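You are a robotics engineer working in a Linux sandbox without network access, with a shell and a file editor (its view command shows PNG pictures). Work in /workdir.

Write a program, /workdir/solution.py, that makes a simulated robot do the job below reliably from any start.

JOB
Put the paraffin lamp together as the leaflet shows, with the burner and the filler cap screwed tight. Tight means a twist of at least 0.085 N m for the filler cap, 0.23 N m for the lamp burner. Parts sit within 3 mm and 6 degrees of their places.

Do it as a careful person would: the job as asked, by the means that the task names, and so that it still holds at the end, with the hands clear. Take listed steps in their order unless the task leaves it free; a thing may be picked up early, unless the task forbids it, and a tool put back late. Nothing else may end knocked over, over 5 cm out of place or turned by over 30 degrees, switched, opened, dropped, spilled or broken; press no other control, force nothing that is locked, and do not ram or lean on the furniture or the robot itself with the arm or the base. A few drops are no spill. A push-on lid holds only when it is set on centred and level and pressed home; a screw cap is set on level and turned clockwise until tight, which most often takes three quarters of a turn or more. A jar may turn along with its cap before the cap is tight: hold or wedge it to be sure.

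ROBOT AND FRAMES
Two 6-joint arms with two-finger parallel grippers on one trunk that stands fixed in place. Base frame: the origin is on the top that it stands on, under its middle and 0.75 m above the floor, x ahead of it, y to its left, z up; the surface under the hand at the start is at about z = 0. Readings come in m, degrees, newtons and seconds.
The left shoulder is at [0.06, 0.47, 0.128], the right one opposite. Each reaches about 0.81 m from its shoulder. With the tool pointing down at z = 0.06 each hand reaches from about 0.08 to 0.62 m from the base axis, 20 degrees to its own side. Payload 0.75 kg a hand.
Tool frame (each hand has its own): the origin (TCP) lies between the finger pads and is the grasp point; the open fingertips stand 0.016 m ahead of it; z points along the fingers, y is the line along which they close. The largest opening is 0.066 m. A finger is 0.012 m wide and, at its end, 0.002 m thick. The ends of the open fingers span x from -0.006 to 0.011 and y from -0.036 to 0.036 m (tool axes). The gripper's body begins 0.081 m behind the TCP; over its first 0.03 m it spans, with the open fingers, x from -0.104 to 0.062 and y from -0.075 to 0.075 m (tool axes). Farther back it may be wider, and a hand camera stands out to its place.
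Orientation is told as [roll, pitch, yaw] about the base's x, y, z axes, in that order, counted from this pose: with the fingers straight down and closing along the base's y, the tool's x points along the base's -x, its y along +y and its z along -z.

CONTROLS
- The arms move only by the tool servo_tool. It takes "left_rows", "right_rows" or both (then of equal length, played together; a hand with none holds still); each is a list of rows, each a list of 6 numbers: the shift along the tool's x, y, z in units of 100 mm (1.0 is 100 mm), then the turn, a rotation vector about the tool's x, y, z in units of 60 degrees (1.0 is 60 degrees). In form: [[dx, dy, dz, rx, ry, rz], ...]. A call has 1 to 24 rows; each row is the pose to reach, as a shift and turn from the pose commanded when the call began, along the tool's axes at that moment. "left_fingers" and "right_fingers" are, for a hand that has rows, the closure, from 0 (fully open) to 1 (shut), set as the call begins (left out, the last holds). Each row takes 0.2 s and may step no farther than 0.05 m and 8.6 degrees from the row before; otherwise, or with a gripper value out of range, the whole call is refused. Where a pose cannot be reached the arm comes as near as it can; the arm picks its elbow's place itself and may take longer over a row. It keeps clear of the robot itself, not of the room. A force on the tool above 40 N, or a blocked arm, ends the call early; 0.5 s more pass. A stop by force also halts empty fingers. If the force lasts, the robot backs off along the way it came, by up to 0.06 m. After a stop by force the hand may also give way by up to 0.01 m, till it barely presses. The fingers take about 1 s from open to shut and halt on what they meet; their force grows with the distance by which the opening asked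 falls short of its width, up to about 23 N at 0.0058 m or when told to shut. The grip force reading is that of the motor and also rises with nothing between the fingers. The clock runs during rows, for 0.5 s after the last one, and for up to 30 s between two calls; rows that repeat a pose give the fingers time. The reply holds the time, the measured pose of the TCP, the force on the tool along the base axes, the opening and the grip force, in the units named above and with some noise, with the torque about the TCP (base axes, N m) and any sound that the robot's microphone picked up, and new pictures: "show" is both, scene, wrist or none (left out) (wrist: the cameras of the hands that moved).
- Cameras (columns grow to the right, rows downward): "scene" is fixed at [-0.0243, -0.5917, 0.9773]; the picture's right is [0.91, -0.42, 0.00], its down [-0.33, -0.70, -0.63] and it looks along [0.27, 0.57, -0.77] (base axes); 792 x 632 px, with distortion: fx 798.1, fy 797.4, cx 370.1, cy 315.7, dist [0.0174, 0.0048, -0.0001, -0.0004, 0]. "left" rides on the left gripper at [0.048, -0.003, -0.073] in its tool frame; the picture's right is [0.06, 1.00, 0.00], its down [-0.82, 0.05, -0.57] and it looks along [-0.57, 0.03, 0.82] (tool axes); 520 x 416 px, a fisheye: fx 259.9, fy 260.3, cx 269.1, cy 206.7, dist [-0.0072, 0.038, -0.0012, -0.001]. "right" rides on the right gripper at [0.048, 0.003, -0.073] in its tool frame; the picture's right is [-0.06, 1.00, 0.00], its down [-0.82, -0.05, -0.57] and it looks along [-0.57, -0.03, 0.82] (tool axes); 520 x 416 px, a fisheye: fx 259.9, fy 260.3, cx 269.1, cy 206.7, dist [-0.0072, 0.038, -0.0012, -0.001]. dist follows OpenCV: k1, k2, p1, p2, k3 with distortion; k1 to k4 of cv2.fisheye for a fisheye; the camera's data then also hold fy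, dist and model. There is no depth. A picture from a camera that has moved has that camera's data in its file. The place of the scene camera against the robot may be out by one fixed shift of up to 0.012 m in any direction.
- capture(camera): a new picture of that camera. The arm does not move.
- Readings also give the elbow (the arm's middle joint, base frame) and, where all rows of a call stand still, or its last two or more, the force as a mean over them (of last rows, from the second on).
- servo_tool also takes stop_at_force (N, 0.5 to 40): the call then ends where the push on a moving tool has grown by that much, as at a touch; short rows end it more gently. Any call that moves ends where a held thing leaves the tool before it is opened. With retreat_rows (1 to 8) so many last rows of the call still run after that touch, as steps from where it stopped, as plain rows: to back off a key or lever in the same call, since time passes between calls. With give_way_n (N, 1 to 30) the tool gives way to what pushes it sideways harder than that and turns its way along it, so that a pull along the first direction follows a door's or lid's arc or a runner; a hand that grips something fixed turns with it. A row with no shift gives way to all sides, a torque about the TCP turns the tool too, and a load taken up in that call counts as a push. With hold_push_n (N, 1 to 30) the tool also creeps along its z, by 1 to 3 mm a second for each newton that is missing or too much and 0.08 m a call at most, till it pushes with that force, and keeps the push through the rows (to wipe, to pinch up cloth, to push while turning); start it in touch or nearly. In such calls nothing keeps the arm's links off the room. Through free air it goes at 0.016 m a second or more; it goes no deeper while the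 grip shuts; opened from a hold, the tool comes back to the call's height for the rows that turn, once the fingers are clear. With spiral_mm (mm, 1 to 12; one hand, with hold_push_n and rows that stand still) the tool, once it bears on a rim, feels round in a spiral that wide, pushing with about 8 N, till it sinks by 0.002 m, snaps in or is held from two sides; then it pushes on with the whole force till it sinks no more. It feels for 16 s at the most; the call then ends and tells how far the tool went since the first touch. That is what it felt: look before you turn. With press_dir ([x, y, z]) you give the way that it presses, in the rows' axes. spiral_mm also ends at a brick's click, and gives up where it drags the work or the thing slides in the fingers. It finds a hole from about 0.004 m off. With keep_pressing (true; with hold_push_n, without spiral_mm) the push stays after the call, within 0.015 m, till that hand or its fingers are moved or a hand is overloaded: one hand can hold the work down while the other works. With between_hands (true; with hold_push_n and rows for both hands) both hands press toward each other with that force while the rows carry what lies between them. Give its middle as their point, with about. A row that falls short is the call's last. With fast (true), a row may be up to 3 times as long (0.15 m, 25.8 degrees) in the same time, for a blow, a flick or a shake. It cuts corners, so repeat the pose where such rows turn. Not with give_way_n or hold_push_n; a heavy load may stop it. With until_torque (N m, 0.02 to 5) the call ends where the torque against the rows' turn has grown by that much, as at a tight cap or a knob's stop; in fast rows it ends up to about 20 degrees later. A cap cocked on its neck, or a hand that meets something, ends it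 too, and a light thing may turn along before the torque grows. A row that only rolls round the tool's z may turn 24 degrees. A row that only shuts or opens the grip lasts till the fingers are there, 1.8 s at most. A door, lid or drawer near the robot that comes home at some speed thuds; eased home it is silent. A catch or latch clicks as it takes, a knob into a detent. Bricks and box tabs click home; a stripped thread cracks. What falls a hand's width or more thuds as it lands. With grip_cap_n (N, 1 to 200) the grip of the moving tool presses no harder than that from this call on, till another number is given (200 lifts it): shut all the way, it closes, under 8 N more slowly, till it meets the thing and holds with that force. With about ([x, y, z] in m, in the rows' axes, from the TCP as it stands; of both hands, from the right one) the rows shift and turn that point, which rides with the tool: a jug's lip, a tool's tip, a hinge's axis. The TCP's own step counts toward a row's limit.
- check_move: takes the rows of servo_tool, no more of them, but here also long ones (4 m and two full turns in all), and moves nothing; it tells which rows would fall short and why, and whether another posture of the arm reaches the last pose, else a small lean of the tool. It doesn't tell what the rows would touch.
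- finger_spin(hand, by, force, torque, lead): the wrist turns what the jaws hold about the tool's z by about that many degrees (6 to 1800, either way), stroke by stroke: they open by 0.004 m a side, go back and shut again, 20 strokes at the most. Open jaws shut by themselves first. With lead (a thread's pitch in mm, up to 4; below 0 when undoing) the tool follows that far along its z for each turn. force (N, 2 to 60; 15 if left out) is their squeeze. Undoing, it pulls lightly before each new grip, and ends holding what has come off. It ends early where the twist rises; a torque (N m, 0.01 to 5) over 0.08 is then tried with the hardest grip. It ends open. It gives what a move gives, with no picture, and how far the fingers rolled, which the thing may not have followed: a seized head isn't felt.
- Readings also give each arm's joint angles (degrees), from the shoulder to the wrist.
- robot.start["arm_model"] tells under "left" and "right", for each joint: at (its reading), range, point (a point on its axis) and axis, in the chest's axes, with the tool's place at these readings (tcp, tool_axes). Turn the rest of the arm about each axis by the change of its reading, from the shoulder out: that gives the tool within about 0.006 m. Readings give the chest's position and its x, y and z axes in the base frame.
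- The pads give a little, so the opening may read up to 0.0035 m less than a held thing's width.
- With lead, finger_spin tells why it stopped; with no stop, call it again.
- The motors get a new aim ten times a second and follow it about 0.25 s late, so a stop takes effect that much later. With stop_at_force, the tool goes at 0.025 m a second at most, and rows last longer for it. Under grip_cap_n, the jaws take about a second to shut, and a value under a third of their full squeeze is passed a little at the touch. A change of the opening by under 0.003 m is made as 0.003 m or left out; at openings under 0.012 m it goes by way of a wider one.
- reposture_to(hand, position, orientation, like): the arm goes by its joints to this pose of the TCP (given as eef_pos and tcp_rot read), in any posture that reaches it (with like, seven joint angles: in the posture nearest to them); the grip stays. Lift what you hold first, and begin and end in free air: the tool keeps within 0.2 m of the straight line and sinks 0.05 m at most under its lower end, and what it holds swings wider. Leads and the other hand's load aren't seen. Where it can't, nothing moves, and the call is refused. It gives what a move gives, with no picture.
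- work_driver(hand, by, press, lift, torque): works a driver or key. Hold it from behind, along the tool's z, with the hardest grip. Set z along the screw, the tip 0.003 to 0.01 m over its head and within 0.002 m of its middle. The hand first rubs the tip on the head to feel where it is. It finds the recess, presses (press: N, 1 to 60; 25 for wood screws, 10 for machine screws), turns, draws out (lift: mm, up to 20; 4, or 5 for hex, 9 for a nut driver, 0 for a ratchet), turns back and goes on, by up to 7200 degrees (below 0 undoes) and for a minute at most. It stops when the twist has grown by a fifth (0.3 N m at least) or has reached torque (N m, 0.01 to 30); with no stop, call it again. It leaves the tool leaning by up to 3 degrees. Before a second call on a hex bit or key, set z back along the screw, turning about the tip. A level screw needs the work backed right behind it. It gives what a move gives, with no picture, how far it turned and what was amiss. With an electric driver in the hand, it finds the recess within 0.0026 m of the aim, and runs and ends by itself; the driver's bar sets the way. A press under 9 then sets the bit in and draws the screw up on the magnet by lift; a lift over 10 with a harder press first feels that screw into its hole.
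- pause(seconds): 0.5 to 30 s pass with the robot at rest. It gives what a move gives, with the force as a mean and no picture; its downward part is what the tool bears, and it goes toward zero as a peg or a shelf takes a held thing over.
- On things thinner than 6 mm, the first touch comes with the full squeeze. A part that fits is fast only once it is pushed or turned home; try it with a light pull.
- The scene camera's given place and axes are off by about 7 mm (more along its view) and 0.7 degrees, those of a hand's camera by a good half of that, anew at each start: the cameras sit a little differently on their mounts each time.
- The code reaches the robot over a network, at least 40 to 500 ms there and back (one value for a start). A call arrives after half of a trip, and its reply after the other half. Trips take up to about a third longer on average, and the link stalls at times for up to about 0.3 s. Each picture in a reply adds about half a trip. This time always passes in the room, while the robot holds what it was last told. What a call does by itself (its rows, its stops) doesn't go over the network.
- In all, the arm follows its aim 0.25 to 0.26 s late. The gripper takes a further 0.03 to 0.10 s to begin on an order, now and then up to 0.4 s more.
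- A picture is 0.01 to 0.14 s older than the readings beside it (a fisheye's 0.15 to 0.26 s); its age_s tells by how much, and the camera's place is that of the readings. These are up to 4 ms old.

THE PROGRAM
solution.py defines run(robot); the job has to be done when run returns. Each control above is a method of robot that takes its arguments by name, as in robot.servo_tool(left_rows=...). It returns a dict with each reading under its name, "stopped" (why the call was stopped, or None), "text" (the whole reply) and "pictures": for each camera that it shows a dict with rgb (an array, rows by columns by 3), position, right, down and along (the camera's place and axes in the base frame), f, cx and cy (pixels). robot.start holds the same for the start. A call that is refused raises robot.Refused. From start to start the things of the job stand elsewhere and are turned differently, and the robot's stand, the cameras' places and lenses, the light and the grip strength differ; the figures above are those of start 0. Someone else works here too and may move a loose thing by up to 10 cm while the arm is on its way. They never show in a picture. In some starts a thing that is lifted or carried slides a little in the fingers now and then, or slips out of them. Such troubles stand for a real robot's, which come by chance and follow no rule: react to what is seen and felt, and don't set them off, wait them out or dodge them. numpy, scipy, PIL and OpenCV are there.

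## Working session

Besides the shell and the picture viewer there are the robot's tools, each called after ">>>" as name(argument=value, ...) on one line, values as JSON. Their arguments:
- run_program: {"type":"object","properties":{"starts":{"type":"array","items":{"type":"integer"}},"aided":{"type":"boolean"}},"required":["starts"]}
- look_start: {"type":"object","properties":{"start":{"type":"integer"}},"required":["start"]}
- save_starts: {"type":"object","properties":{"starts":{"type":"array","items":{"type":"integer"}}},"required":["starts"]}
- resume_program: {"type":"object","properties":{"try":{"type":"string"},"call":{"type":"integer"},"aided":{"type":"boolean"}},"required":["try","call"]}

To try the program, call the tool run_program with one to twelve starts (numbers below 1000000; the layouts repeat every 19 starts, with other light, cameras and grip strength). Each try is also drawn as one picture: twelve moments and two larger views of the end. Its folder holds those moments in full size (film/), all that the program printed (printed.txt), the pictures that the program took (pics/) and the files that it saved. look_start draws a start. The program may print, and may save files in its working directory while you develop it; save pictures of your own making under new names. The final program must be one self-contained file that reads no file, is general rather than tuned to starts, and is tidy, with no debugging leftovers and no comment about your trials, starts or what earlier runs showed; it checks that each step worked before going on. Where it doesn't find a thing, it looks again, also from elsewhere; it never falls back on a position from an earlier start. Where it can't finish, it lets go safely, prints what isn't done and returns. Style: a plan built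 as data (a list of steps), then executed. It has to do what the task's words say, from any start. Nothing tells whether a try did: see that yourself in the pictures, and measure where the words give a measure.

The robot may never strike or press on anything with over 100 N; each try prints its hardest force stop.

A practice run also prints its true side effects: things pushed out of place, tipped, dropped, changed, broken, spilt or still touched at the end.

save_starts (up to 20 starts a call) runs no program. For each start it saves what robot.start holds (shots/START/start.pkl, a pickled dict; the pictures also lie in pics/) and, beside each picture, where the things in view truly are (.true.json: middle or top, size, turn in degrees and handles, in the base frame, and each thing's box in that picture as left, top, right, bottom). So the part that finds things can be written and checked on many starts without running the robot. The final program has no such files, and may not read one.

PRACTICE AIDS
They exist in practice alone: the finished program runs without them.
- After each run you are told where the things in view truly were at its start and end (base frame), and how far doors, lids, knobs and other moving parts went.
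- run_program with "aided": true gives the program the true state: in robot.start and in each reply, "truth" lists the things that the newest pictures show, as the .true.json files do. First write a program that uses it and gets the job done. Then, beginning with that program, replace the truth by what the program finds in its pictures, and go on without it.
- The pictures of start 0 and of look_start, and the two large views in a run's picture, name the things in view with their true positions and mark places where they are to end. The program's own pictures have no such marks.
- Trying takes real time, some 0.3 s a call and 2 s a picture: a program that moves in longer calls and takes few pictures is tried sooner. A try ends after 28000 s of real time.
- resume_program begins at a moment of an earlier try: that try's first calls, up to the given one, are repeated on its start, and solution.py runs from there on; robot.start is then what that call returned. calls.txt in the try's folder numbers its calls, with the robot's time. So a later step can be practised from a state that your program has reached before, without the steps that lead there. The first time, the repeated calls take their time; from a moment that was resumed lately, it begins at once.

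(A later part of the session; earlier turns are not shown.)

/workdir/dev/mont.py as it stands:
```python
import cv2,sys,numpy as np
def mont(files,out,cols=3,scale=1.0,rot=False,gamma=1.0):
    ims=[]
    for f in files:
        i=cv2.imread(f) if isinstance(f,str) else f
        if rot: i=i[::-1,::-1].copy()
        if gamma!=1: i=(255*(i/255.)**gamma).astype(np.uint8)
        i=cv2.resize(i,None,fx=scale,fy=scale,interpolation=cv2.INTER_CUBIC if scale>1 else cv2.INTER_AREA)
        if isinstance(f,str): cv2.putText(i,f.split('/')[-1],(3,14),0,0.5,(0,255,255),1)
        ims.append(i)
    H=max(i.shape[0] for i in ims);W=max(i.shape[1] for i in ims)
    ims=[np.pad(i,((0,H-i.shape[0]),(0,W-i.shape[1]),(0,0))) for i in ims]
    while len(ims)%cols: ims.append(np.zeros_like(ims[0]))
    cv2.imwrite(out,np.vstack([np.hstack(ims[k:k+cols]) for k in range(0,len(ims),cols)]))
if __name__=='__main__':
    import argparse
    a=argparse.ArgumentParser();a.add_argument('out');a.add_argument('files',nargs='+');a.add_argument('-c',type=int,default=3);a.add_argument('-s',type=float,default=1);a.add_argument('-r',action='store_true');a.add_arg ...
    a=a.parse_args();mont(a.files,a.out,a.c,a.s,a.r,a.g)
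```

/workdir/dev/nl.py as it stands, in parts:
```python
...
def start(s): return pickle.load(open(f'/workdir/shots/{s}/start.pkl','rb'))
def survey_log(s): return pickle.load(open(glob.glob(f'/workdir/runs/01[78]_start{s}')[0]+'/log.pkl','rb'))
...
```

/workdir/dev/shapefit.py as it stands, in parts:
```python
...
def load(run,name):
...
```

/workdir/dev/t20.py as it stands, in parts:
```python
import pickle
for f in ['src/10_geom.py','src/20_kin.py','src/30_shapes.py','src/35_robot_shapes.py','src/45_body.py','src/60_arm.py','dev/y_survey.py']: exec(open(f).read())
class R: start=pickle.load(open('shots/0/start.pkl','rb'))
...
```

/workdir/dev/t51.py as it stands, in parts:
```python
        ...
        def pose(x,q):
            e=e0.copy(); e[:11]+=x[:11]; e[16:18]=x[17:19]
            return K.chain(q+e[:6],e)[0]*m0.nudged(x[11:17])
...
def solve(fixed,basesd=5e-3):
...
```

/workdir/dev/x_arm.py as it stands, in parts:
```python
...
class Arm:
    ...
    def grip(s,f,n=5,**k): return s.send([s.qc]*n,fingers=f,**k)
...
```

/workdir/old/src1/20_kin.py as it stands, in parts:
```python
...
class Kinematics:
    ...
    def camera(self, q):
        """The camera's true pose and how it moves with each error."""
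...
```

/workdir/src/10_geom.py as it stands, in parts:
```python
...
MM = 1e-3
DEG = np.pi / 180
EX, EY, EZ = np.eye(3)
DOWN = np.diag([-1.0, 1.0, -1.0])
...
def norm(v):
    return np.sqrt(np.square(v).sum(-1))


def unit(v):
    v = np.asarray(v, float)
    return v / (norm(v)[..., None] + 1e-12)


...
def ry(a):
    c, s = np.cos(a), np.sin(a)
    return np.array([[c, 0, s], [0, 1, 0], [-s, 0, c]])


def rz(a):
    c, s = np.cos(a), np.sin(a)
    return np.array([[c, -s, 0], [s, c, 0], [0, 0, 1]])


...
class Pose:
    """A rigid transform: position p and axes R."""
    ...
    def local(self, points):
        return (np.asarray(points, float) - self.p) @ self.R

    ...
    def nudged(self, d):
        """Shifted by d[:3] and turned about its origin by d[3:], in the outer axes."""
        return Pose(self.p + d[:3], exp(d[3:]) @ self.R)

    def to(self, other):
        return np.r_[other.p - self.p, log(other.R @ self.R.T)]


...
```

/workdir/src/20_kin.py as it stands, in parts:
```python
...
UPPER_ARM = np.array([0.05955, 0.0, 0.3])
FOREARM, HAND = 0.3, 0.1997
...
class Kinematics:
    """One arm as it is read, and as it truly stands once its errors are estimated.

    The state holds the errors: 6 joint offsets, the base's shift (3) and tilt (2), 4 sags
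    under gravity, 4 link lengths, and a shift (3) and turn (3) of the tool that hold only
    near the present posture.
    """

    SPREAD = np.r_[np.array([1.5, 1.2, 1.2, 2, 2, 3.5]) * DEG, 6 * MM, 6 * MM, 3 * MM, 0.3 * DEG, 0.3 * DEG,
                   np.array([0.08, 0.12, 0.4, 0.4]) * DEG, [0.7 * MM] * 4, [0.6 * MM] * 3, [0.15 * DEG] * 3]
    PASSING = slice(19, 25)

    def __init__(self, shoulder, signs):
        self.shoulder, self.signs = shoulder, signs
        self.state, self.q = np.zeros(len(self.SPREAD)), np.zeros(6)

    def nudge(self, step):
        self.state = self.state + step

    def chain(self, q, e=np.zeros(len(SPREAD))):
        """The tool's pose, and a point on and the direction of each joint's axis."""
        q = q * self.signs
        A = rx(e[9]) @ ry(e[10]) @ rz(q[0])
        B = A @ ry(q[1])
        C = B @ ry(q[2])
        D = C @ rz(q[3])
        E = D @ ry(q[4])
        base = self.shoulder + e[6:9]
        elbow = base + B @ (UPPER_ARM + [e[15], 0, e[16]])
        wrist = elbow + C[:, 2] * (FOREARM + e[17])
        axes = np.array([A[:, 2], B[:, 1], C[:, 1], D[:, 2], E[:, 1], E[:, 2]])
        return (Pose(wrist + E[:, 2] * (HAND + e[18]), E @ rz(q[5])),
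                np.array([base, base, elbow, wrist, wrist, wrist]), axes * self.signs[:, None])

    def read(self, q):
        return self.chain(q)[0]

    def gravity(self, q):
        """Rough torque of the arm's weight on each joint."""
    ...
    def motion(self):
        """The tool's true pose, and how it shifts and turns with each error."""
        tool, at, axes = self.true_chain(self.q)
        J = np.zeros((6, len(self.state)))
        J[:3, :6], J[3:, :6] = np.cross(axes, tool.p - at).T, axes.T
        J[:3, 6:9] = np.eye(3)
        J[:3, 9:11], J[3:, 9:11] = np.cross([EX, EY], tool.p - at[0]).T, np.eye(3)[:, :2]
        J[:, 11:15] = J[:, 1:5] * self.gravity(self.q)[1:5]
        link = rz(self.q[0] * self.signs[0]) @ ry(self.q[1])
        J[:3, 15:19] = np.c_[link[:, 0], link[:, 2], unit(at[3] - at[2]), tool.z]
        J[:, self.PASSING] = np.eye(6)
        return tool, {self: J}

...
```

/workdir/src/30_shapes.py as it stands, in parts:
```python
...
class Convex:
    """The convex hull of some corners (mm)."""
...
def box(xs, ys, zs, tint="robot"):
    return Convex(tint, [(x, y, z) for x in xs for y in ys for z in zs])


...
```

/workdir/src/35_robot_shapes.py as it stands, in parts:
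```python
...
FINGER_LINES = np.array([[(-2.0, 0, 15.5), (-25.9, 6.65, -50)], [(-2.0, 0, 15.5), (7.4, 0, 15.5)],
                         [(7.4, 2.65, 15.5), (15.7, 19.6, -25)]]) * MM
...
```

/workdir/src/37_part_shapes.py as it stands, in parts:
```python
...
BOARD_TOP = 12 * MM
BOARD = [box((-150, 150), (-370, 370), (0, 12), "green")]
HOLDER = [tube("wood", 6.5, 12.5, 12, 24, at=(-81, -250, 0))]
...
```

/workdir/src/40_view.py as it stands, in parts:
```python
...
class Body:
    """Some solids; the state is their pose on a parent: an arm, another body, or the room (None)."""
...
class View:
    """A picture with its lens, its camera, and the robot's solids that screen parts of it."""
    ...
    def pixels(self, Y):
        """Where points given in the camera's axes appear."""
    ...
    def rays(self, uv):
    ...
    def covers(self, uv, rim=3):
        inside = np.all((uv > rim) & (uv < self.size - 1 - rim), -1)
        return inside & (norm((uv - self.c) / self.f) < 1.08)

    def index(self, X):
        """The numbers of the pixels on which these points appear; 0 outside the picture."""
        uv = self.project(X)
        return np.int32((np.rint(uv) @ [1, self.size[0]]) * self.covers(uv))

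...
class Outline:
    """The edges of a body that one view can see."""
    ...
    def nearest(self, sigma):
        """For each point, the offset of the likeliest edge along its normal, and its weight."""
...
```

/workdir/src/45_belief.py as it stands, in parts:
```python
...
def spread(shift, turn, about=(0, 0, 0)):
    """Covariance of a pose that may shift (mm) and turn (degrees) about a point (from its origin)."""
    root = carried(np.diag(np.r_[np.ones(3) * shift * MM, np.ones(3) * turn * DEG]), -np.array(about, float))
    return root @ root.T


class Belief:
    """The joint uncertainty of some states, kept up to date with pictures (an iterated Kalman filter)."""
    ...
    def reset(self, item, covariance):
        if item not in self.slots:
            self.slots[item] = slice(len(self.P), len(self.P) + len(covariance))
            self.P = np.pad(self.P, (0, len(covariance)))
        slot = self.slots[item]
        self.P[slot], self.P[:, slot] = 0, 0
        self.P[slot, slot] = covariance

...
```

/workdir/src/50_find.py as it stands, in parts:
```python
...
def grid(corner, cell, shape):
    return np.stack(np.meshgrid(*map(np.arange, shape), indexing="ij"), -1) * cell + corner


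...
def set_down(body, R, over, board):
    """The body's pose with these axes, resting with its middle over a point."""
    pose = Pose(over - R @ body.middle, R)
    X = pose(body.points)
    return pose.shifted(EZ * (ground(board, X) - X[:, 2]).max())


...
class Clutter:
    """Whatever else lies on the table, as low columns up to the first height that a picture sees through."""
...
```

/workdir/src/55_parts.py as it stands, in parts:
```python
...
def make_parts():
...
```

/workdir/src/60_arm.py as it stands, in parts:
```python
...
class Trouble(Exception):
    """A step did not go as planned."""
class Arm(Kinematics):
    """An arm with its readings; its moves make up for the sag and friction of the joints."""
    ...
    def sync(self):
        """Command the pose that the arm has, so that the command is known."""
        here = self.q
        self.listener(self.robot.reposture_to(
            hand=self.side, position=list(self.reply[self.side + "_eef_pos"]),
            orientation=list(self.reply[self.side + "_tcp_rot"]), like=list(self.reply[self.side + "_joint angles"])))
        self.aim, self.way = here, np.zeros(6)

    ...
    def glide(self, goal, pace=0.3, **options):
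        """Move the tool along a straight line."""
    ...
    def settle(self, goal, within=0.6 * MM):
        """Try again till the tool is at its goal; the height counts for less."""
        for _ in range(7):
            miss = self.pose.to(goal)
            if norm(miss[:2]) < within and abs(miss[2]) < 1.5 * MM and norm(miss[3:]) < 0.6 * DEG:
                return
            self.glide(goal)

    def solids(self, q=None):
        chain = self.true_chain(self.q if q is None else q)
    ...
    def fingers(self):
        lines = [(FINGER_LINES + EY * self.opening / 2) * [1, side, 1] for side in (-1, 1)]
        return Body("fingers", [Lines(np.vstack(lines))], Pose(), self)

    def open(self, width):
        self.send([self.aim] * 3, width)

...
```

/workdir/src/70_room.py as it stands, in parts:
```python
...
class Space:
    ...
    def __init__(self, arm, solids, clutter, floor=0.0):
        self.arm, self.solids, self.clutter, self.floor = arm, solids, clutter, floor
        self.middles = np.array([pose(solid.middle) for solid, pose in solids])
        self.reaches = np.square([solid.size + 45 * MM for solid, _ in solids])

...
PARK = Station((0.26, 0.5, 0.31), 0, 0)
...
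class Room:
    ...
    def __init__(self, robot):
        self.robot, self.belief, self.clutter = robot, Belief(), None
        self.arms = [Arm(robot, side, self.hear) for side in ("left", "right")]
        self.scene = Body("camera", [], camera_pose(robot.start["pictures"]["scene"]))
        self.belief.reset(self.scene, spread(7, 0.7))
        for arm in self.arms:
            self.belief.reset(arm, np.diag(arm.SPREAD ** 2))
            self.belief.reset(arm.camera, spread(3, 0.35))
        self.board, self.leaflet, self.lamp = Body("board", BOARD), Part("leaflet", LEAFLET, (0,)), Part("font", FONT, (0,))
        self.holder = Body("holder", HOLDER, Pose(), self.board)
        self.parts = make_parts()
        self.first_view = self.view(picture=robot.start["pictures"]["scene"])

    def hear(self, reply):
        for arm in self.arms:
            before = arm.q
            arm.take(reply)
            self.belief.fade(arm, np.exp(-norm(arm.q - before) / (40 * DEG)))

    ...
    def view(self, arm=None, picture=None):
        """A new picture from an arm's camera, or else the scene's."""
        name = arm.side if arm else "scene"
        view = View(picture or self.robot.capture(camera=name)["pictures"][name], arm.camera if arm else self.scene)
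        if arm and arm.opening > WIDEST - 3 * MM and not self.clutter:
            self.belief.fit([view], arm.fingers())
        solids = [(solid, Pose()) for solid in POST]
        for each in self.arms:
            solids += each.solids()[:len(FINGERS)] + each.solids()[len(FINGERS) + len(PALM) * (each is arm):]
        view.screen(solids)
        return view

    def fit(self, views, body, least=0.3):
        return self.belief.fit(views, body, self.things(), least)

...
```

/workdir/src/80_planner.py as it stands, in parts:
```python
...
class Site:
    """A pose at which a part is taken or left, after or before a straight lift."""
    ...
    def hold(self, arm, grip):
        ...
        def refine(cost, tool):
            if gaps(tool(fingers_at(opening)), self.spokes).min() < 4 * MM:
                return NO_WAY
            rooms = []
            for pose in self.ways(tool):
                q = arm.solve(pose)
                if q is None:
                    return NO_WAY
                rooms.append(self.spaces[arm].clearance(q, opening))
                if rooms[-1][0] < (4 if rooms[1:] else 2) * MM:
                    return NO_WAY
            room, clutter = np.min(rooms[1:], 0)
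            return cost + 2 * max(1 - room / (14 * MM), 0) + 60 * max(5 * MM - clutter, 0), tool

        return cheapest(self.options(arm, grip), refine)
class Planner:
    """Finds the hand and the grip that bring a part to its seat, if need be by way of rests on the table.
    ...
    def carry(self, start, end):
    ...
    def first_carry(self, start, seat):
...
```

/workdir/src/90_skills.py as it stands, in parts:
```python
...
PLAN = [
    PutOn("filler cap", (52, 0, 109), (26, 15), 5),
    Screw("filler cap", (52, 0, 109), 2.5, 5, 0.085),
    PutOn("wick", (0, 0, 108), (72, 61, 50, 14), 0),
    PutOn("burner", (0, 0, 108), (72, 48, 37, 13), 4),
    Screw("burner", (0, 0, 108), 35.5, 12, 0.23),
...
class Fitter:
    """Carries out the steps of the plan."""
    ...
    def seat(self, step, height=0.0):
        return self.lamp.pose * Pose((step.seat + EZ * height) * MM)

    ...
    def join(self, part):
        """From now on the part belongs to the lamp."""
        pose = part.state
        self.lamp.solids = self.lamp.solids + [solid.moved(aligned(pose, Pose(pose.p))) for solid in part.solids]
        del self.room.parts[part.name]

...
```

View /workdir/tmp/a.png

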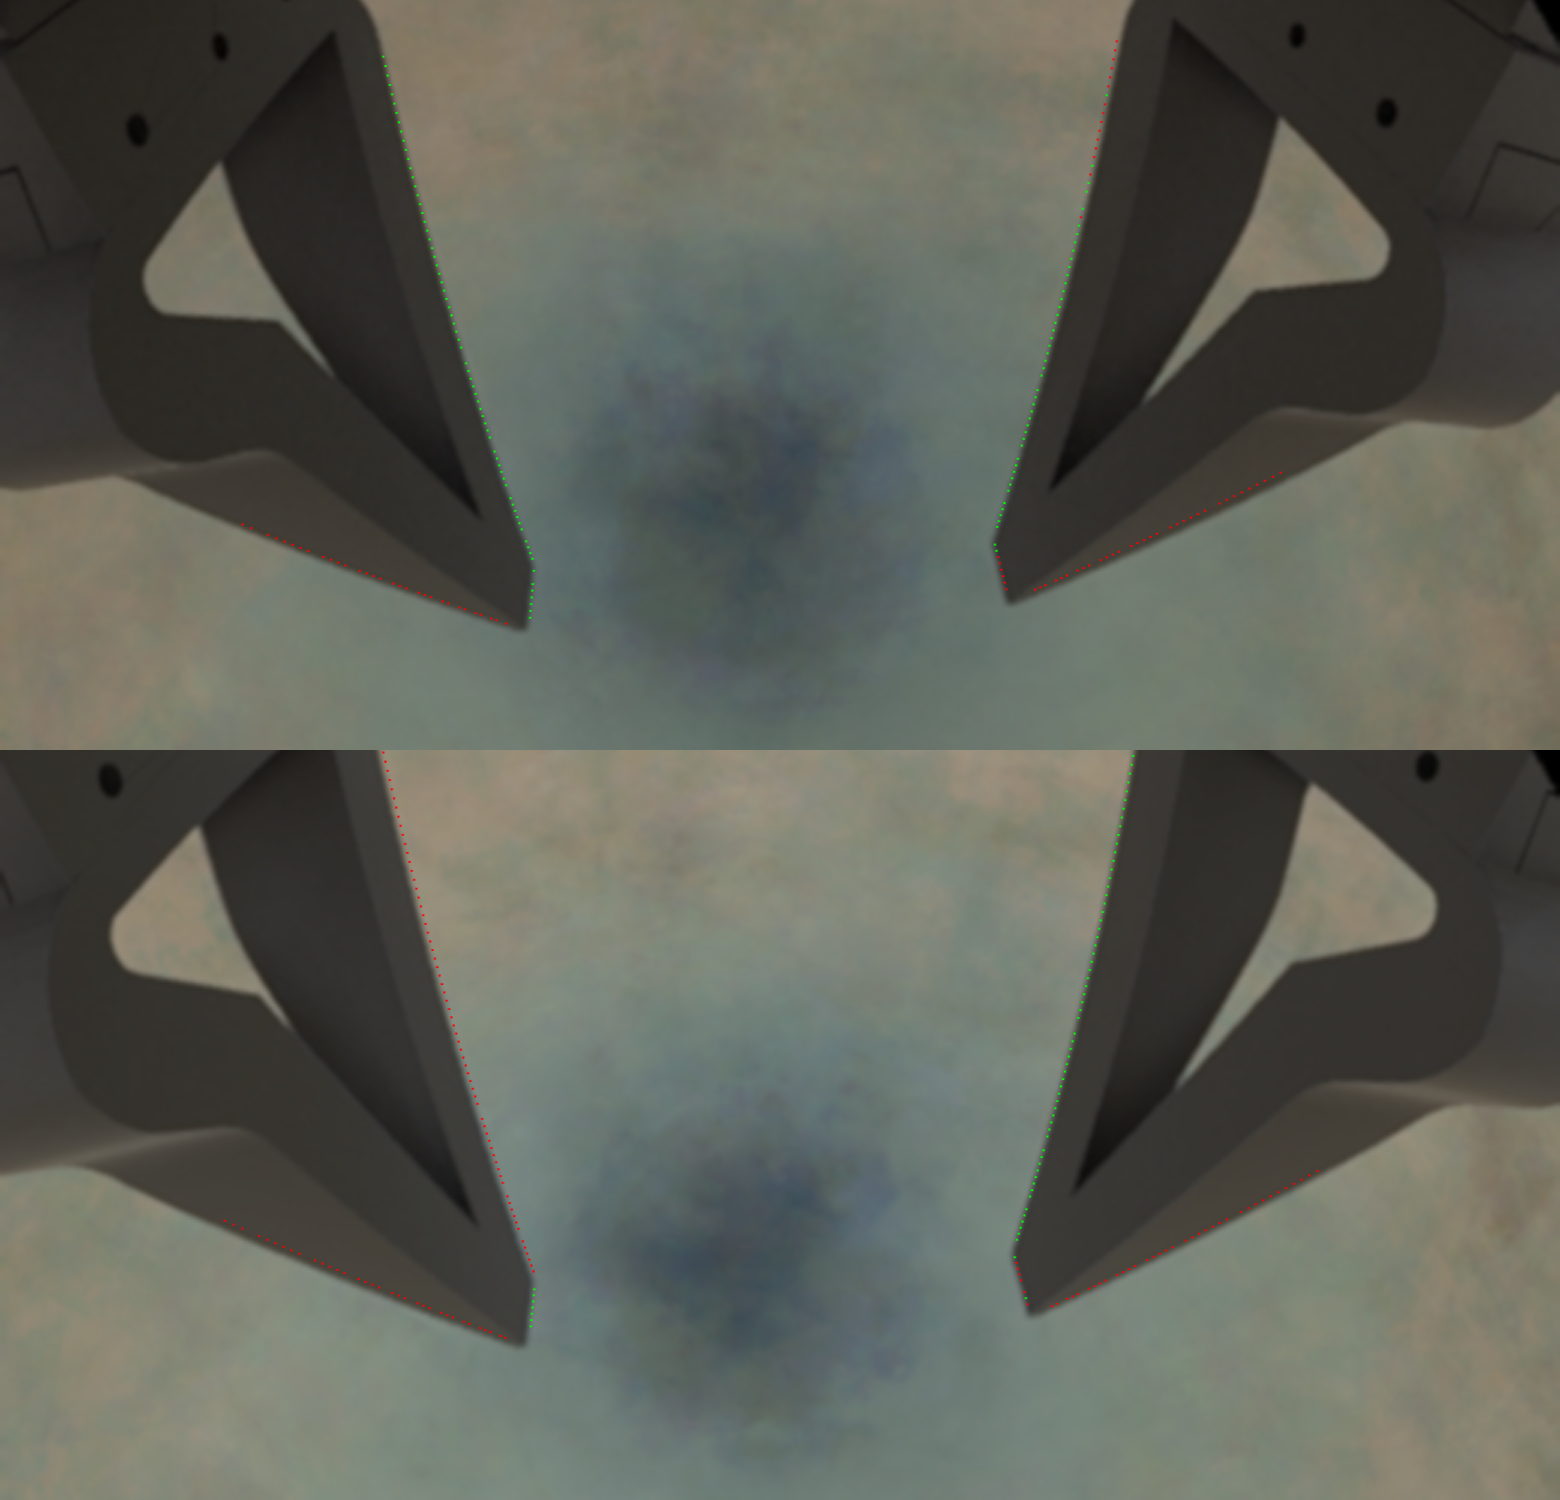

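```bash
cd /workdir && export OMP_NUM_THREADS=1; cat > dev/t53.py <<'E'
from nl import *
import nl
from scipy.optimize import least_squares
C=pickle.load(open('tmp/calib2.pkl','rb')); V=[]
for run,n in (('027_start12',12),('026_start7',7),('027_start1',1)):
    W=pickle.load(open(f'runs/{run}/wide.pkl','rb'))
    for i,side in enumerate(('left','right')):
        O=[o for o in W['out'] if o['side']==side]
        pic=dict(O[0]['pic']); pic['rgb']=np.median(np.array([o['pic']['rgb'] for o in O]),axis=0)
        e,p,R=C[n,side]; m=Pose(R=rz((e[5]-W['state'][i][0][5])*(-1 if side=='left' else 1)))*Pose(p,R)
        V.append((View(pic,Body('c',[],m)),O[0]['reply'][side+'_opening']))
v,op=V[1]; c=v.camera.pose; n=unit([0,65.5,6.65])
def back(px):
    uv=np.array([(1559-px[0]+.5)/3-.5,(1247-150-px[1]+.5)/3-.5]); d=v.rays(uv); s=np.sign((c.p+d*.09)[1]); N=n*[1,s,1]
    t=(np.array([0,s*op/2,.0155])-c.p)@N/(d@N); X=c.p+t*d; X[1]=abs(X[1])-op/2; return X*1e3
a,b,d=[(back(l)+back(r))/2 for l,r in (((333,32),(1173,20)),((480,518),(1053,488)),((290,331),(1245,302)))]
L=np.array([*(FINGER_LINES*1e3),[a,b],[b,d]]); print(L)
rolls=np.zeros(6)
def geo(L,k,rolls):
    v,op=V[k]; m=Pose(R=rz(rolls[k]))*v.camera.state; t=np.linspace(.06,.94,30)[:,None]
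    X=np.array([((A+t*(B-A))*MM+EY*op/2)*[1,s,1] for A,B in L for s in (-1,1)]); uv=v.pixels(m.local(X))
    T=unit(np.gradient(uv,axis=1)); return uv.reshape(-1,2),T.reshape(-1,2)
for sig in (3,2,1.5,1.2):
    obs=[]
    for k in range(6):
        o=Outline.__new__(Outline); o.view=V[k][0]; o.green=False; o.faint=.01; o.uv,o.along=geo(L,k,rolls); o.normal=o.along[:,::-1]*[1,-1]
        off,w=o.nearest(sig); obs.append((o.uv+o.normal*off[:,None],o.normal,np.sqrt(w)*V[k][0].covers(o.uv)))
    L0=L.copy()
    def res(x): return np.concatenate([((geo(L0+x[6:].reshape(L.shape),k,x[:6])[0]-p)*N).sum(1)*w for k,(p,N,w) in enumerate(obs)]+[x[6:]*3])
    x=least_squares(res,np.r_[rolls,np.zeros(L.size)]).x; L=L0+x[6:].reshape(L.shape); rolls=x[:6]
    r=res(x)[:-L.size].reshape(6,len(L),2,30); print(np.sqrt((r**2).mean((0,2,3))),rolls/DEG,np.array([w for _,_,w in obs]).reshape(6,len(L),60).mean((0,2)))
print(L.round(1).tolist())
E
python3 dev/t53.py
```

```text
[[[ -2.     0.    15.5 ]
  [-25.9    6.65 -50.  ]]

 [[ -2.     0.    15.5 ]
  [  7.4    0.    15.5 ]]

 [[  7.4    2.65  15.5 ]
  [ 15.7   19.6  -25.  ]]

 [[-17.11   7.21 -55.55]
  [  2.32   1.91  -3.35]]

 [[  2.32   1.91  -3.35]
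  [ 10.11   5.84 -42.02]]]
[0.28 0.5  0.24 0.32 0.39] [0.24 0.47 0.12 0.41 0.17 0.31] [0.94 0.96 0.67 0.81 0.94]
[0.29 0.44 0.31 0.33 0.38] [0.26 0.45 0.1  0.39 0.15 0.29] [0.98 0.94 0.97 0.85 0.95]
[0.28 0.41 0.3  0.31 0.35] [0.26 0.45 0.1  0.39 0.13 0.29] [0.96 0.9  0.95 0.83 0.92]
[0.26 0.37 0.28 0.29 0.31] [0.25 0.46 0.1  0.4  0.12 0.29] [0.94 0.87 0.94 0.81 0.89]
[[[-2.1, 0.2, 15.5], [-25.0, 6.4, -50.3]], [[-2.1, 0.4, 16.9], [7.3, 0.4, 17.1]], [[8.3, 2.2, 15.5], [16.7, 19.2, -25.0]], [[-16.9, 7.1, -55.7], [1.5, 2.1, -3.1]], [[2.0, 2.3, -3.4], [10.2, 5.6, -42.0]]]
```

```bash
cd /workdir && export OMP_NUM_THREADS=1; python3 - <<'E'
p='src/35_robot_shapes.py'; s=open(p).read()
a=s.index("FINGER_LINES"); b=s.index("PADS =")
s=s[:a]+'''FINGER_LINES = np.array([[(-2.1, 0.2, 15.5), (-25, 6.4, -50.3)], [(-2.1, 0.4, 16.9), (7.3, 0.4, 17.1)],
                         [(8.3, 2.2, 15.5), (16.7, 19.2, -25)], [(-16.9, 7.1, -55.7), (1.5, 2.1, -3.1)],
                         [(2, 2.3, -3.4), (10.2, 5.6, -42)]]) * MM
'''+s[b:]
open(p,'w').write(s)
E
cat > dev/t54.py <<'E'
from nl import *
U=np.r_[[1e3]*3,[1/DEG]*3]; M=[]
for n in range(int(sys.argv[1]),19,2):
    S=start(n); L=survey_log(n)
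    class R: start=S
    for side in ('left','right'):
        arm=Arm(R(),side,None); c0=arm.camera.state; res=[]
        def pics(x):
            if isinstance(x,dict):
                if 'rgb' in x: yield x
                else:
                    for k,y in x.items():
                        if k in ('left','right','scene') and k!=side: continue
                        yield from pics(y)
            elif isinstance(x,(list,tuple)):
                for y in x: yield from pics(y)
        f=S['pictures'][side]['f']; P=[S['pictures'][side]]+[p for p in pics(L) if abs(p['f']-f)<1e-6 and abs(p['cx']-S['pictures'][side]['cx'])<1e-6 and np.sign(p['position'][1]+.0)==(1 if side=='left' else -1)][:5]
        for k,p in enumerate(P):
            arm.camera.state=c0; b=Belief(); b.random=np.random.default_rng(k); cov=spread(2.5,.35); cov[:3,:3]+=np.outer(c0.z,c0.z)*(5*MM)**2; b.reset(arm.camera,cov)
            sup=b.fit([View(p,arm.camera)],arm.fingers()); res.append(np.r_[c0.to(arm.camera.state)[:3]@c0.R*1e3,sup])
        res=np.array(res); m=np.median(res,0); print(n,side[0],len(P),m,'maxdev %.1f'%norm(res[:,:3]-m[:3]).max(),'sup',res[:,3])
E
python3 dev/t54.py 0 > tmp/o1 & python3 dev/t54.py 1 > tmp/o2; wait; cat tmp/o1 tmp/o2
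```

```text
0 l 5 [-1.42  1.66  3.07  0.78] maxdev 0.1 sup [0.78 0.78 0.78 0.77 0.77]
0 r 5 [ 1.59  2.01 -4.38  0.8 ] maxdev 0.1 sup [0.8  0.8  0.79 0.8  0.8 ]
2 l 5 [ 0.26 -1.35 -1.73  0.75] maxdev 0.1 sup [0.74 0.74 0.75 0.75 0.76]
2 r 5 [-0.82 -3.89  2.64  0.77] maxdev 0.1 sup [0.77 0.77 0.77 0.79 0.76]
4 l 5 [-0.83  0.68  1.75  0.75] maxdev 0.1 sup [0.76 0.76 0.74 0.75 0.73]
4 r 5 [-1.7  -1.78 -6.8   0.8 ] maxdev 0.1 sup [0.8  0.8  0.77 0.8  0.82]
6 l 5 [0.67 3.19 6.83 0.74] maxdev 0.1 sup [0.74 0.74 0.72 0.74 0.73]
6 r 5 [ 2.22 -0.26 -2.76  0.72] maxdev 0.1 sup [0.72 0.72 0.71 0.74 0.78]
8 l 5 [-1.64  0.7   6.51  0.73] maxdev 0.1 sup [0.73 0.73 0.73 0.71 0.7 ]
8 r 5 [ 3.33 -0.66 -3.3   0.76] maxdev 0.1 sup [0.76 0.76 0.77 0.76 0.76]
10 l 5 [ 0.85 -2.1  -0.25  0.76] maxdev 0.0 sup [0.76 0.76 0.76 0.76 0.78]
10 r 5 [ 3.89  0.24 -9.03  0.72] maxdev 0.2 sup [0.71 0.72 0.73 0.72 0.71]
12 l 5 [-0.29  0.89 -0.64  0.73] maxdev 0.1 sup [0.74 0.74 0.73 0.71 0.71]
12 r 5 [ 3.   -0.52 -7.81  0.77] maxdev 0.1 sup [0.77 0.77 0.76 0.76 0.78]
14 l 5 [2.84 1.76 0.77 0.71] maxdev 0.1 sup [0.71 0.71 0.69 0.71 0.74]
14 r 5 [ 0.45  3.26 -1.5   0.79] maxdev 0.1 sup [0.79 0.79 0.79 0.79 0.81]
16 l 5 [ 0.61 -2.09  5.66  0.73] maxdev 0.1 sup [0.74 0.74 0.72 0.73 0.7 ]
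16 r 5 [ 2.84 -4.05  3.12  0.79] maxdev 0.1 sup [0.79 0.79 0.75 0.8  0.79]
18 l 5 [-0.35  1.02 -1.84  0.73] maxdev 0.1 sup [0.73 0.73 0.73 0.73 0.73]
18 r 5 [ 2.47 -3.45 -7.52  0.83] maxdev 0.1 sup [0.83 0.83 0.83 0.83 0.87]
1 l 5 [-4.71 -5.42 -4.59  0.81] maxdev 0.0 sup [0.81 0.81 0.79 0.82 0.77]
1 r 5 [ 0.59 -0.51  5.37  0.77] maxdev 0.1 sup [0.77 0.77 0.79 0.77 0.77]
3 l 5 [-0.99 -3.27  8.41  0.73] maxdev 0.0 sup [0.73 0.73 0.7  0.73 0.7 ]
3 r 5 [-1.72  0.19 -2.22  0.76] maxdev 0.1 sup [0.76 0.76 0.73 0.75 0.76]
5 l 5 [4.65 0.38 4.33 0.72] maxdev 0.2 sup [0.72 0.72 0.72 0.71 0.73]
5 r 5 [-3.6  -3.16 -5.68  0.8 ] maxdev 0.1 sup [0.8  0.8  0.79 0.8  0.81]
7 l 5 [ 1.07 -1.72 -9.96  0.78] maxdev 0.1 sup [0.78 0.78 0.79 0.76 0.79]
7 r 5 [ 3.88 -4.87 -2.82  0.84] maxdev 0.0 sup [0.85 0.85 0.81 0.82 0.84]
9 l 5 [ 0.94  0.03 -0.95  0.75] maxdev 0.1 sup [0.73 0.73 0.75 0.75 0.75]
9 r 5 [ 4.8   2.42 -3.01  0.8 ] maxdev 0.1 sup [0.8  0.8  0.79 0.8  0.78]
11 l 5 [-1.25 -2.94  2.11  0.74] maxdev 0.0 sup [0.74 0.74 0.74 0.73 0.74]
11 r 5 [-2.17 -5.13 -5.94  0.82] maxdev 0.1 sup [0.81 0.81 0.82 0.83 0.84]
13 l 5 [ 2.19 -2.29  1.17  0.69] maxdev 0.1 sup [0.65 0.65 0.7  0.69 0.71]
13 r 5 [-0.34  1.71  3.26  0.76] maxdev 0.1 sup [0.76 0.76 0.78 0.74 0.78]
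15 l 5 [-3.63  0.5   5.15  0.72] maxdev 0.1 sup [0.72 0.72 0.7  0.71 0.72]
15 r 5 [-5.    5.56  2.74  0.7 ] maxdev 0.1 sup [0.69 0.69 0.7  0.72 0.72]
17 l 5 [ 0.51 -0.94  0.69  0.76] maxdev 0.1 sup [0.76 0.76 0.75 0.77 0.74]
17 r 5 [-5.11  0.52 -2.4   0.74] maxdev 0.1 sup [0.74 0.74 0.74 0.75 0.78]
```

```bash
cd /workdir && export OMP_NUM_THREADS=1; python3 - <<'E'
import pickle,numpy as np,glob
np.set_printoptions(precision=1,suppress=True,linewidth=200)
for run in ['023_start2','023_start4','023_start7','025_start5','021_start0','021_start6']:
    f=open(f'runs/{run}/replies.pkl','rb'); pickle.load(f); F=[]
    try:
        while True:
            n,k,r=pickle.load(f)
            if n=='servo_tool':
                s='left' if 'left_rows' in k else 'right'
                if r[s+'_gripper_force']<1: F.append(np.linalg.norm(r[s+'_ft_force']))
    except EOFError: pass
    print(run,len(F),np.percentile(F,[50,90,99,100]))
E
python3 - <<'E'
p='src/20_kin.py'; s=open(p).read()
a=s.index('    The state holds'); b=s.index('    def __init__(self, shoulder')
s=s[:a]+'''    The state holds the errors: 6 joint offsets, the base's shift (3) and tilt (2), the stretch of the
    long links, and a shift (3) and turn (3) of the tool that hold only near the present posture.
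    """

    SPREAD = np.r_[np.array([1.5, 0.8, 0.9, 3.5, 1.6, 3.5]) * DEG, 5 * MM, 5 * MM, 2 * MM, 0.35 * DEG, 0.35 * DEG,
                   2 * MM, [1 * MM] * 3, [0.2 * DEG] * 3]
    PASSING = slice(12, 18)

'''+s[b:]
s=s.replace("B @ (UPPER_ARM + [e[15], 0, e[16]])","B @ (UPPER_ARM + EZ * e[11])").replace("(FOREARM + e[17])","(FOREARM + e[11])").replace("(HAND + e[18])","HAND")
s=s.replace('''        e = self.state
        tool, at, axes = self.chain(q + e[:6] + np.r_[0, e[11:15], 0] * self.gravity(q), e)
        return tool.nudged(e[self.PASSING]), at, axes
''','''        tool, at, axes = self.chain(q + self.state[:6], self.state)
        return tool.nudged(self.state[self.PASSING]), at, axes
''')
s=s.replace('''        J[:, 11:15] = J[:, 1:5] * self.gravity(self.q)[1:5]
        link = rz(self.q[0] * self.signs[0]) @ ry(self.q[1])
        J[:3, 15:19] = np.c_[link[:, 0], link[:, 2], unit(at[3] - at[2]), tool.z]
''','''        J[:3, 11] = rz(self.q[0] * self.signs[0]) @ ry(self.q[1])[:, 2] + unit(at[3] - at[2])
''')
open(p,'w').write(s)
p='src/37_part_shapes.py'; s=open(p).read()
s=s.replace('''BOARD = [box((-150, 150), (-370, 370), (0, 12), "green")]''','''BOARD = [Convex("green", [(i * x, j * y, z) for i in (-1, 1) for j in (-1, 1)
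                          for x, y, z in ((149.6, 369, 0), (150.2, 371, 10.2), (144, 365, 12))])]''')
open(p,'w').write(s)
p='src/70_room.py'; s=open(p).read()
s=s.replace("self.belief.reset(arm.camera, spread(3, 0.35))","self.belief.reset(arm.camera, spread([4, 3, 4.5], 0.35))")
s=s.replace("self.belief.fit([view], arm.fingers())","self.belief.fit([view], arm.fingers(), least=0.55)")
s=s.replace("norm(arm.q - before) / (40 * DEG)","norm(arm.q - before) / (60 * DEG)")
open(p,'w').write(s)
E
sed -i 's/cov=spread(2.5,.35); cov\[:3,:3\]+=np.outer(c0.z,c0.z)\*(5\*MM)\*\*2/cov=spread([4,3,4.5],.35)/' dev/t54.py;  (python3 dev/t54.py 0 & python3 dev/t54.py 1; wait) | grep -v "maxdev 0.[012]"
```

```text
023_start2 223 [ 7.4 15.2 20.8 22. ]
023_start4 214 [ 7.2 14.6 18.9 19.6]
023_start7 199 [ 6.9 14.4 20.7 22.2]
025_start5 204 [ 7.5 13.9 18.7 18.9]
021_start0 186 [ 7.6 13.2 15.2 15.7]
021_start6 212 [ 7.6 16.3 21.3 21.8]
```

```bash
cd /workdir && python3 - <<'E'
p='src/60_arm.py'; s=open(p).read()
s=s.replace('''        for _ in range(7):
''','''        for attempt in range(7):
            if norm(self.reply[self.side + "_ft_force"]) > 27:
                raise Trouble(f"something is in the {self.side} hand's way")
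''').replace('''            self.glide(goal)

    def solids''','''            self.glide(goal, learn=attempt < 3)

    def solids''')
s=s.replace("self.aim, self.way = here, np.zeros(6)","self.aim, self.way, self.learned = here, np.zeros(6), np.zeros((2, 6))")
open(p,'w').write(s)
p='src/80_planner.py'; s=open(p).read()
s=s.replace('''            return cost + 2 * max(1 - room / (14 * MM), 0) + 60 * max(5 * MM - clutter, 0), tool
''','''            cramped = max(1 - rooms[0][0] / (7 * MM), 0) + max(1 - room / (14 * MM), 0)
            return cost + 2 * cramped + 60 * max(5 * MM - clutter, 0), tool
''')
open(p,'w').write(s)
E
cat dev/t23.py; cat dev/t29.py; cat dev/y_survey.py
```

```text
from t22 import *
TILTS={'lamp font':[0],'opal lamp shade':[0,180],'shade ring':[0,180],'lamp burner':[0,100,180],'lamp chimney':[0,96,180],'round wick':[0,90,180],'flame spreader':[0,75,180],'filler cap':[0,90,180]}
def detect(n):
    room,board,V,T=calibrate(n);t0=time.time();E=Evidence(V,board,[Body('holder',HOLDER,board.pose)]);W=board.pose*Pose(T['lamp board']['centre'][:2]+[0]).inv()
    lf=Body('leaflet',LEAFLET);E.assign({lf:[0]});t=T['paraffin lamp leaflet'];print('leaf',lf.state and (round(lf.sure),(lf.pose.p-W(t['centre']))[:2]*1e3,round(np.arctan2(lf.pose.R[1,0],lf.pose.R[0,0])/DEG-90-t['yaw'])),end=' ');Bs={Body(name,SH[name]):tl for name,tl in TILTS.items()};miss=E.assign(Bs);L=[]
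    for b in Bs:
        if b in miss: L.append('MISS '+b.name);continue
        if b.name=='holder': L.append('hold %.0f %s'%(b.sure,np.round(board.pose.local(b.pose.p)[:2]*1e3)));continue
        t=T[b.name];d=norm(b.pose(b.middle)-W(t['centre']))*1e3;dt=angle(b.pose.z,EZ)/DEG-t['tilt'];yaw=np.arctan2(b.pose.R[1,0],b.pose.R[0,0])/DEG-t['yaw']
        L.append('%s %.0f d%.0f t%.0f%s%s'%(b.name.split()[-1][:4],b.sure,d,dt,' y%.0f'%((yaw+180)%360-180) if 'font' in b.name else ' y%.0f'%((yaw+60)%120-60) if 'ring' in b.name else '',' !!!' if d>5 or abs(dt)>6 else ''))
    print(n,'%.0fs'%(time.time()-t0),' | '.join(L),flush=True);return E,V,Bs,board
if __name__=='__main__':
    for n in map(int,sys.argv[1:]): detect(n)
from t23 import *
from scipy.optimize import minimize
D=[]
for n in (0,2,4,7,8,9,11,12,15,17):
    room,board,V,T=calibrate(n);W=board.pose*Pose(T['lamp board']['centre'][:2]+[0]).inv();t=T['paraffin lamp leaflet']
    D.append((V[1:5],W*Pose(t['centre'][:2]+[0],rz((t['yaw']+90)*DEG))))
def merit(p,lv):
    x0,z0,x1,z1,w=p;sh=[Convex("white", [(x + back, y, z) for x, z in ((x0,z0),(x1,z1)) for y in (-w, w) for back in (0, 3)])];m=0
    for V,pose in D:
        for v in V:
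            o=Outline(v,Body('l',sh,pose),[],6)
            if len(o.X): o.locate(Belief());m+=o.merit(o.uv[None],lv)[0]
    return -m
p=np.array([-92,5,90,265,210.])
for lv in (1,0):
  for it in range(2):
    for i in range(5):
        ds=np.arange(-12,13,2) if lv else np.arange(-3,4);ms=[merit(p+np.eye(5)[i]*d,lv) for d in ds];p[i]+=ds[np.argmin(ms)]
        if it==1 and lv: print(i,np.round(ms))
    print(p,min(ms))
import pickle
SURVEY=[(0.15,0.24,0.29,0,0),(0.29,0.21,0.30,0,0),(0.44,0.19,0.31,0,18)]
PARK=(0.26,0.50,0.31,0,0)
def post(arm,x,y,z,h,l):
    s=1 if arm.side=='left' else -1
    return arm.solve(Pose([x,s*y,z],tool_axes(s*h*DEG,l*DEG)))
def run(robot):
    LOG=[];arms=[]
    def hear(r):
        for a in arms: a.take(r)
    arms+=[Arm(robot,s,hear) for s in ('left','right')]
    for a in arms: a.sync()
    for a in arms: a.follow([post(a,*PARK)])
    LOG.append(robot.capture(camera='scene'))
    for a in arms:
        for s in SURVEY:
            q=post(a,*s);a.follow([q]);print(a.side,np.round((a.q-q)/DEG,2));LOG.append(robot.capture(camera=a.side))
        a.follow([post(a,*PARK)])
    pickle.dump([robot.start]+LOG,open('log.pkl','wb'))
```

```bash
cd /workdir && cat > dev/world.py <<'E'
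from nl import *
TRUE = {'filler cap': 'filler cap', 'wick': 'round wick', 'burner': 'lamp burner', 'flame spreader': 'flame spreader', 'shade ring': 'shade ring', 'chimney': 'lamp chimney', 'shade': 'opal lamp shade'}
PARTS=make_parts()
def truth(n):
    T={}
    for f in glob.glob(f'/workdir/shots/{n}/pics/*.true.json'):
        d=json.load(open(f)); T.update({t['name']:t for t in (d['things'] if isinstance(d,dict) else d)})
    if len(T)<10: T.update({t['name']:t for t in survey_log(n)[0].get('truth') or []})
    return T
def world(n,flip=0):
    class R: start=start(n)
    F=Fitter(R()); room=F.room; T=truth(n); y=T['lamp board']['centre'][1]
    room.board.state=Pose([.32,y,0]); room.lamp.state=Pose([.29,y,.012],rz(-90*DEG)); t=T['paraffin lamp leaflet']
    room.leaflet.state=Pose(t['centre'][:2]+[0],rz((t['yaw']+90)*DEG))
    X=grid(Clutter.CORNER,Clutter.CELL,Clutter.SHAPE[:2]+(1,))[:,:,0]
    room.clutter=Clutter(7*((np.abs(X[...,0]-.34)<.12)&(np.abs(X[...,1]-y+.514)<.08)))
    for name,p in room.parts.items():
        p.__dict__['grips']=PARTS[name].grips; t=T[TRUE[name]]; c=np.array(t['centre']); tilt=t['tilt']
        if 45<tilt<135: Rm=rz((t['yaw']+90+180*flip)*DEG)@ry(p.tilts[1]*DEG)
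        elif 8<tilt<45: Rm=ry(tilt*DEG*np.sign(c[0]-.32))
        else: Rm=rz(t['yaw']*DEG)@ry(np.pi*(tilt>135))
        p.state=set_down(p,Rm,c*[1,1,0],room.board)
    for a in room.arms: a.q=a.solve(Pose(PARK.place*a.mirror,DOWN))
    return F
def plan(F,step,verbose=True):
    room=F.room; part=room.parts[step.part]; out=[]; t0=time.process_time(); F.tried=[]
    for k in range(4):
        P=Planner(room,part); seat=Site(P,F.seat(step,step.rest),(step.stops[0]-step.rest)*MM); st=Site(P,part.pose)
        try: c=P.first_carry(st,seat)
        except Trouble: out.append('FAIL'); break
        beta=np.arctan2(c.grip.tool.z[0],-c.grip.tool.z[2])/DEG
        out.append('%s%.0f:%.1f'%(c.arm.side[0],beta,P.carry(st,c.site)[0]))
        if c.site is seat: break
        part.state=c.site.pose; out[-1]+='>(%.0f %.0f %s)'%(*c.site.pose.p[:2]*100,'up' if c.site.pose.z[2]>.9 else 'ly')
    return '%s %s%s'%(step.part.split()[-1][:4],' '.join(out),' %.0fs'%(time.process_time()-t0) if time.process_time()-t0>6 else '')
def done(F,step):
    part=F.room.parts[step.part]; part.state=Pose(np.array(step.seat)*MM); part.parent=F.lamp; F.join(part)
if __name__=='__main__':
    for n in map(int,sys.argv[1:]):
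        F=world(n); L=[]
        for step in PLAN:
            if isinstance(step,PutOn):
                part=F.room.parts[step.part]; p=part.state; L.append(plan(F,step))
                if abs(p.z[2])<.7: part.state=set_down(part,rz(np.pi)@p.R,p(part.middle)*[1,1,0],F.room.board); L.append('(flip '+plan(F,step)+')')
                done(F,step)
        print(n,' | '.join(L),flush=True)
E
export OMP_NUM_THREADS=1; python3 dev/world.py 0 2 4 6 8 10 12 14 16 18 > tmp/o1 & python3 dev/world.py 1 3 5 7 9 11 13 15 17 > tmp/o2; wait; cat tmp/o1 tmp/o2
```

```text
0 cap l-11:1.0 | wick l-11:0.7 | burn l11:0.2 | spre r34:1.1 | ring r23:0.4 | chim l11:0.2 | shad l23:0.5
2 cap l11:1.1 | wick r23:0.9 | burn l11:0.2 | spre r23:0.3 | ring r11:0.1 | chim l68:2.7 | (flip chim l-56:2.1) | shad l34:1.0
4 cap r146:7.6>(14 -14 ly) r-68:2.5 14s | wick r23:0.9 | burn r23:0.3 | spre l11:0.1 | ring r11:0.1 | chim l23:0.5 | shad l34:1.0
6 cap l23:1.7 | wick l11:0.6 | burn r23:0.3 | spre r23:0.3 | ring r11:0.2 | chim l23:0.3 | shad l34:0.9
8 cap l11:0.9 | wick l11:0.6 | burn r23:0.3 | spre r23:0.4 | ring r11:0.1 | chim l23:0.3 | shad l34:1.0
10 cap l11:1.0 | wick l0:0.5 | burn l11:0.2 | spre l11:0.2 | ring r23:0.4 | chim l-68:2.2 | (flip chim r90:2.2>(33 -7 ly) r56:1.8) | shad l23:0.5
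12 cap l-11:1.1 | wick r-79:3.3 | (flip wick r-68:2.6) | burn r23:0.3 | spre r23:0.3 | ring r11:0.1 | chim l23:0.3 | shad l34:1.0
14 cap r23:1.4 | wick l-23:2.2 | burn l11:0.1 | spre r34:1.1 | ring r23:0.4 | chim l11:0.2 | shad l23:0.5
16 cap l11:1.0 | wick l68:2.6 | (flip wick l-45:2.2) | burn r23:0.3 | spre r23:0.3 | ring r11:0.1 | chim l23:0.3 | shad l34:1.0
18 cap l-11:1.1 | wick l11:0.7 | burn l11:0.1 | spre l11:0.1 | ring r11:0.1 | chim l23:0.3 | shad l34:1.0
1 cap l11:0.9 | wick l11:0.6 | burn r23:0.4 | spre r23:0.3 | ring r11:0.1 | chim l23:0.3 | shad l34:1.0
3 cap l11:1.0 | wick FAIL 6s | (flip wick FAIL 6s) | burn r23:0.3 | spre r23:0.3 | ring r11:0.1 | chim l23:0.3 | shad l34:1.0
5 cap l-11:1.0 | wick l0:0.7 | burn r23:0.3 | spre r23:0.3 | ring r11:0.1 | chim r101:2.5>(33 -11 ly) r56:1.8 | (flip chim r-56:2.0) | shad l34:1.0
7 cap r23:1.5 | wick l11:0.6 | burn r23:0.4 | spre l-68:4.4 | (flip spre l-68:2.8) | ring r11:0.1 | chim l23:0.3 | shad l34:1.0
9 cap l23:1.6 | wick l11:0.6 | burn r23:0.4 | spre r23:0.3 | ring r11:0.1 | chim l23:0.3 | shad l34:1.0
11 cap l11:1.1 | wick l0:0.7 | burn l23:0.3 | spre r23:0.4 | ring r11:0.1 | chim l23:0.3 | shad l34:1.0
13 cap FAIL | wick l-90:3.4 | (flip wick l-79:2.8) | burn l11:0.1 | spre r23:0.4 | ring r11:0.2 | chim l23:0.4 | shad l34:1.0
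15 cap l0:0.6 | wick l11:0.9 | burn l11:0.2 | spre l0:0.0 | ring r23:0.4 | chim l11:0.2 | shad l23:0.5
17 cap FAIL 6s | wick l0:0.5 | burn l23:0.3 | spre l11:0.1 | ring r23:0.3 | chim l-68:2.6 | (flip chim l68:2.3) | shad l23:0.5
```

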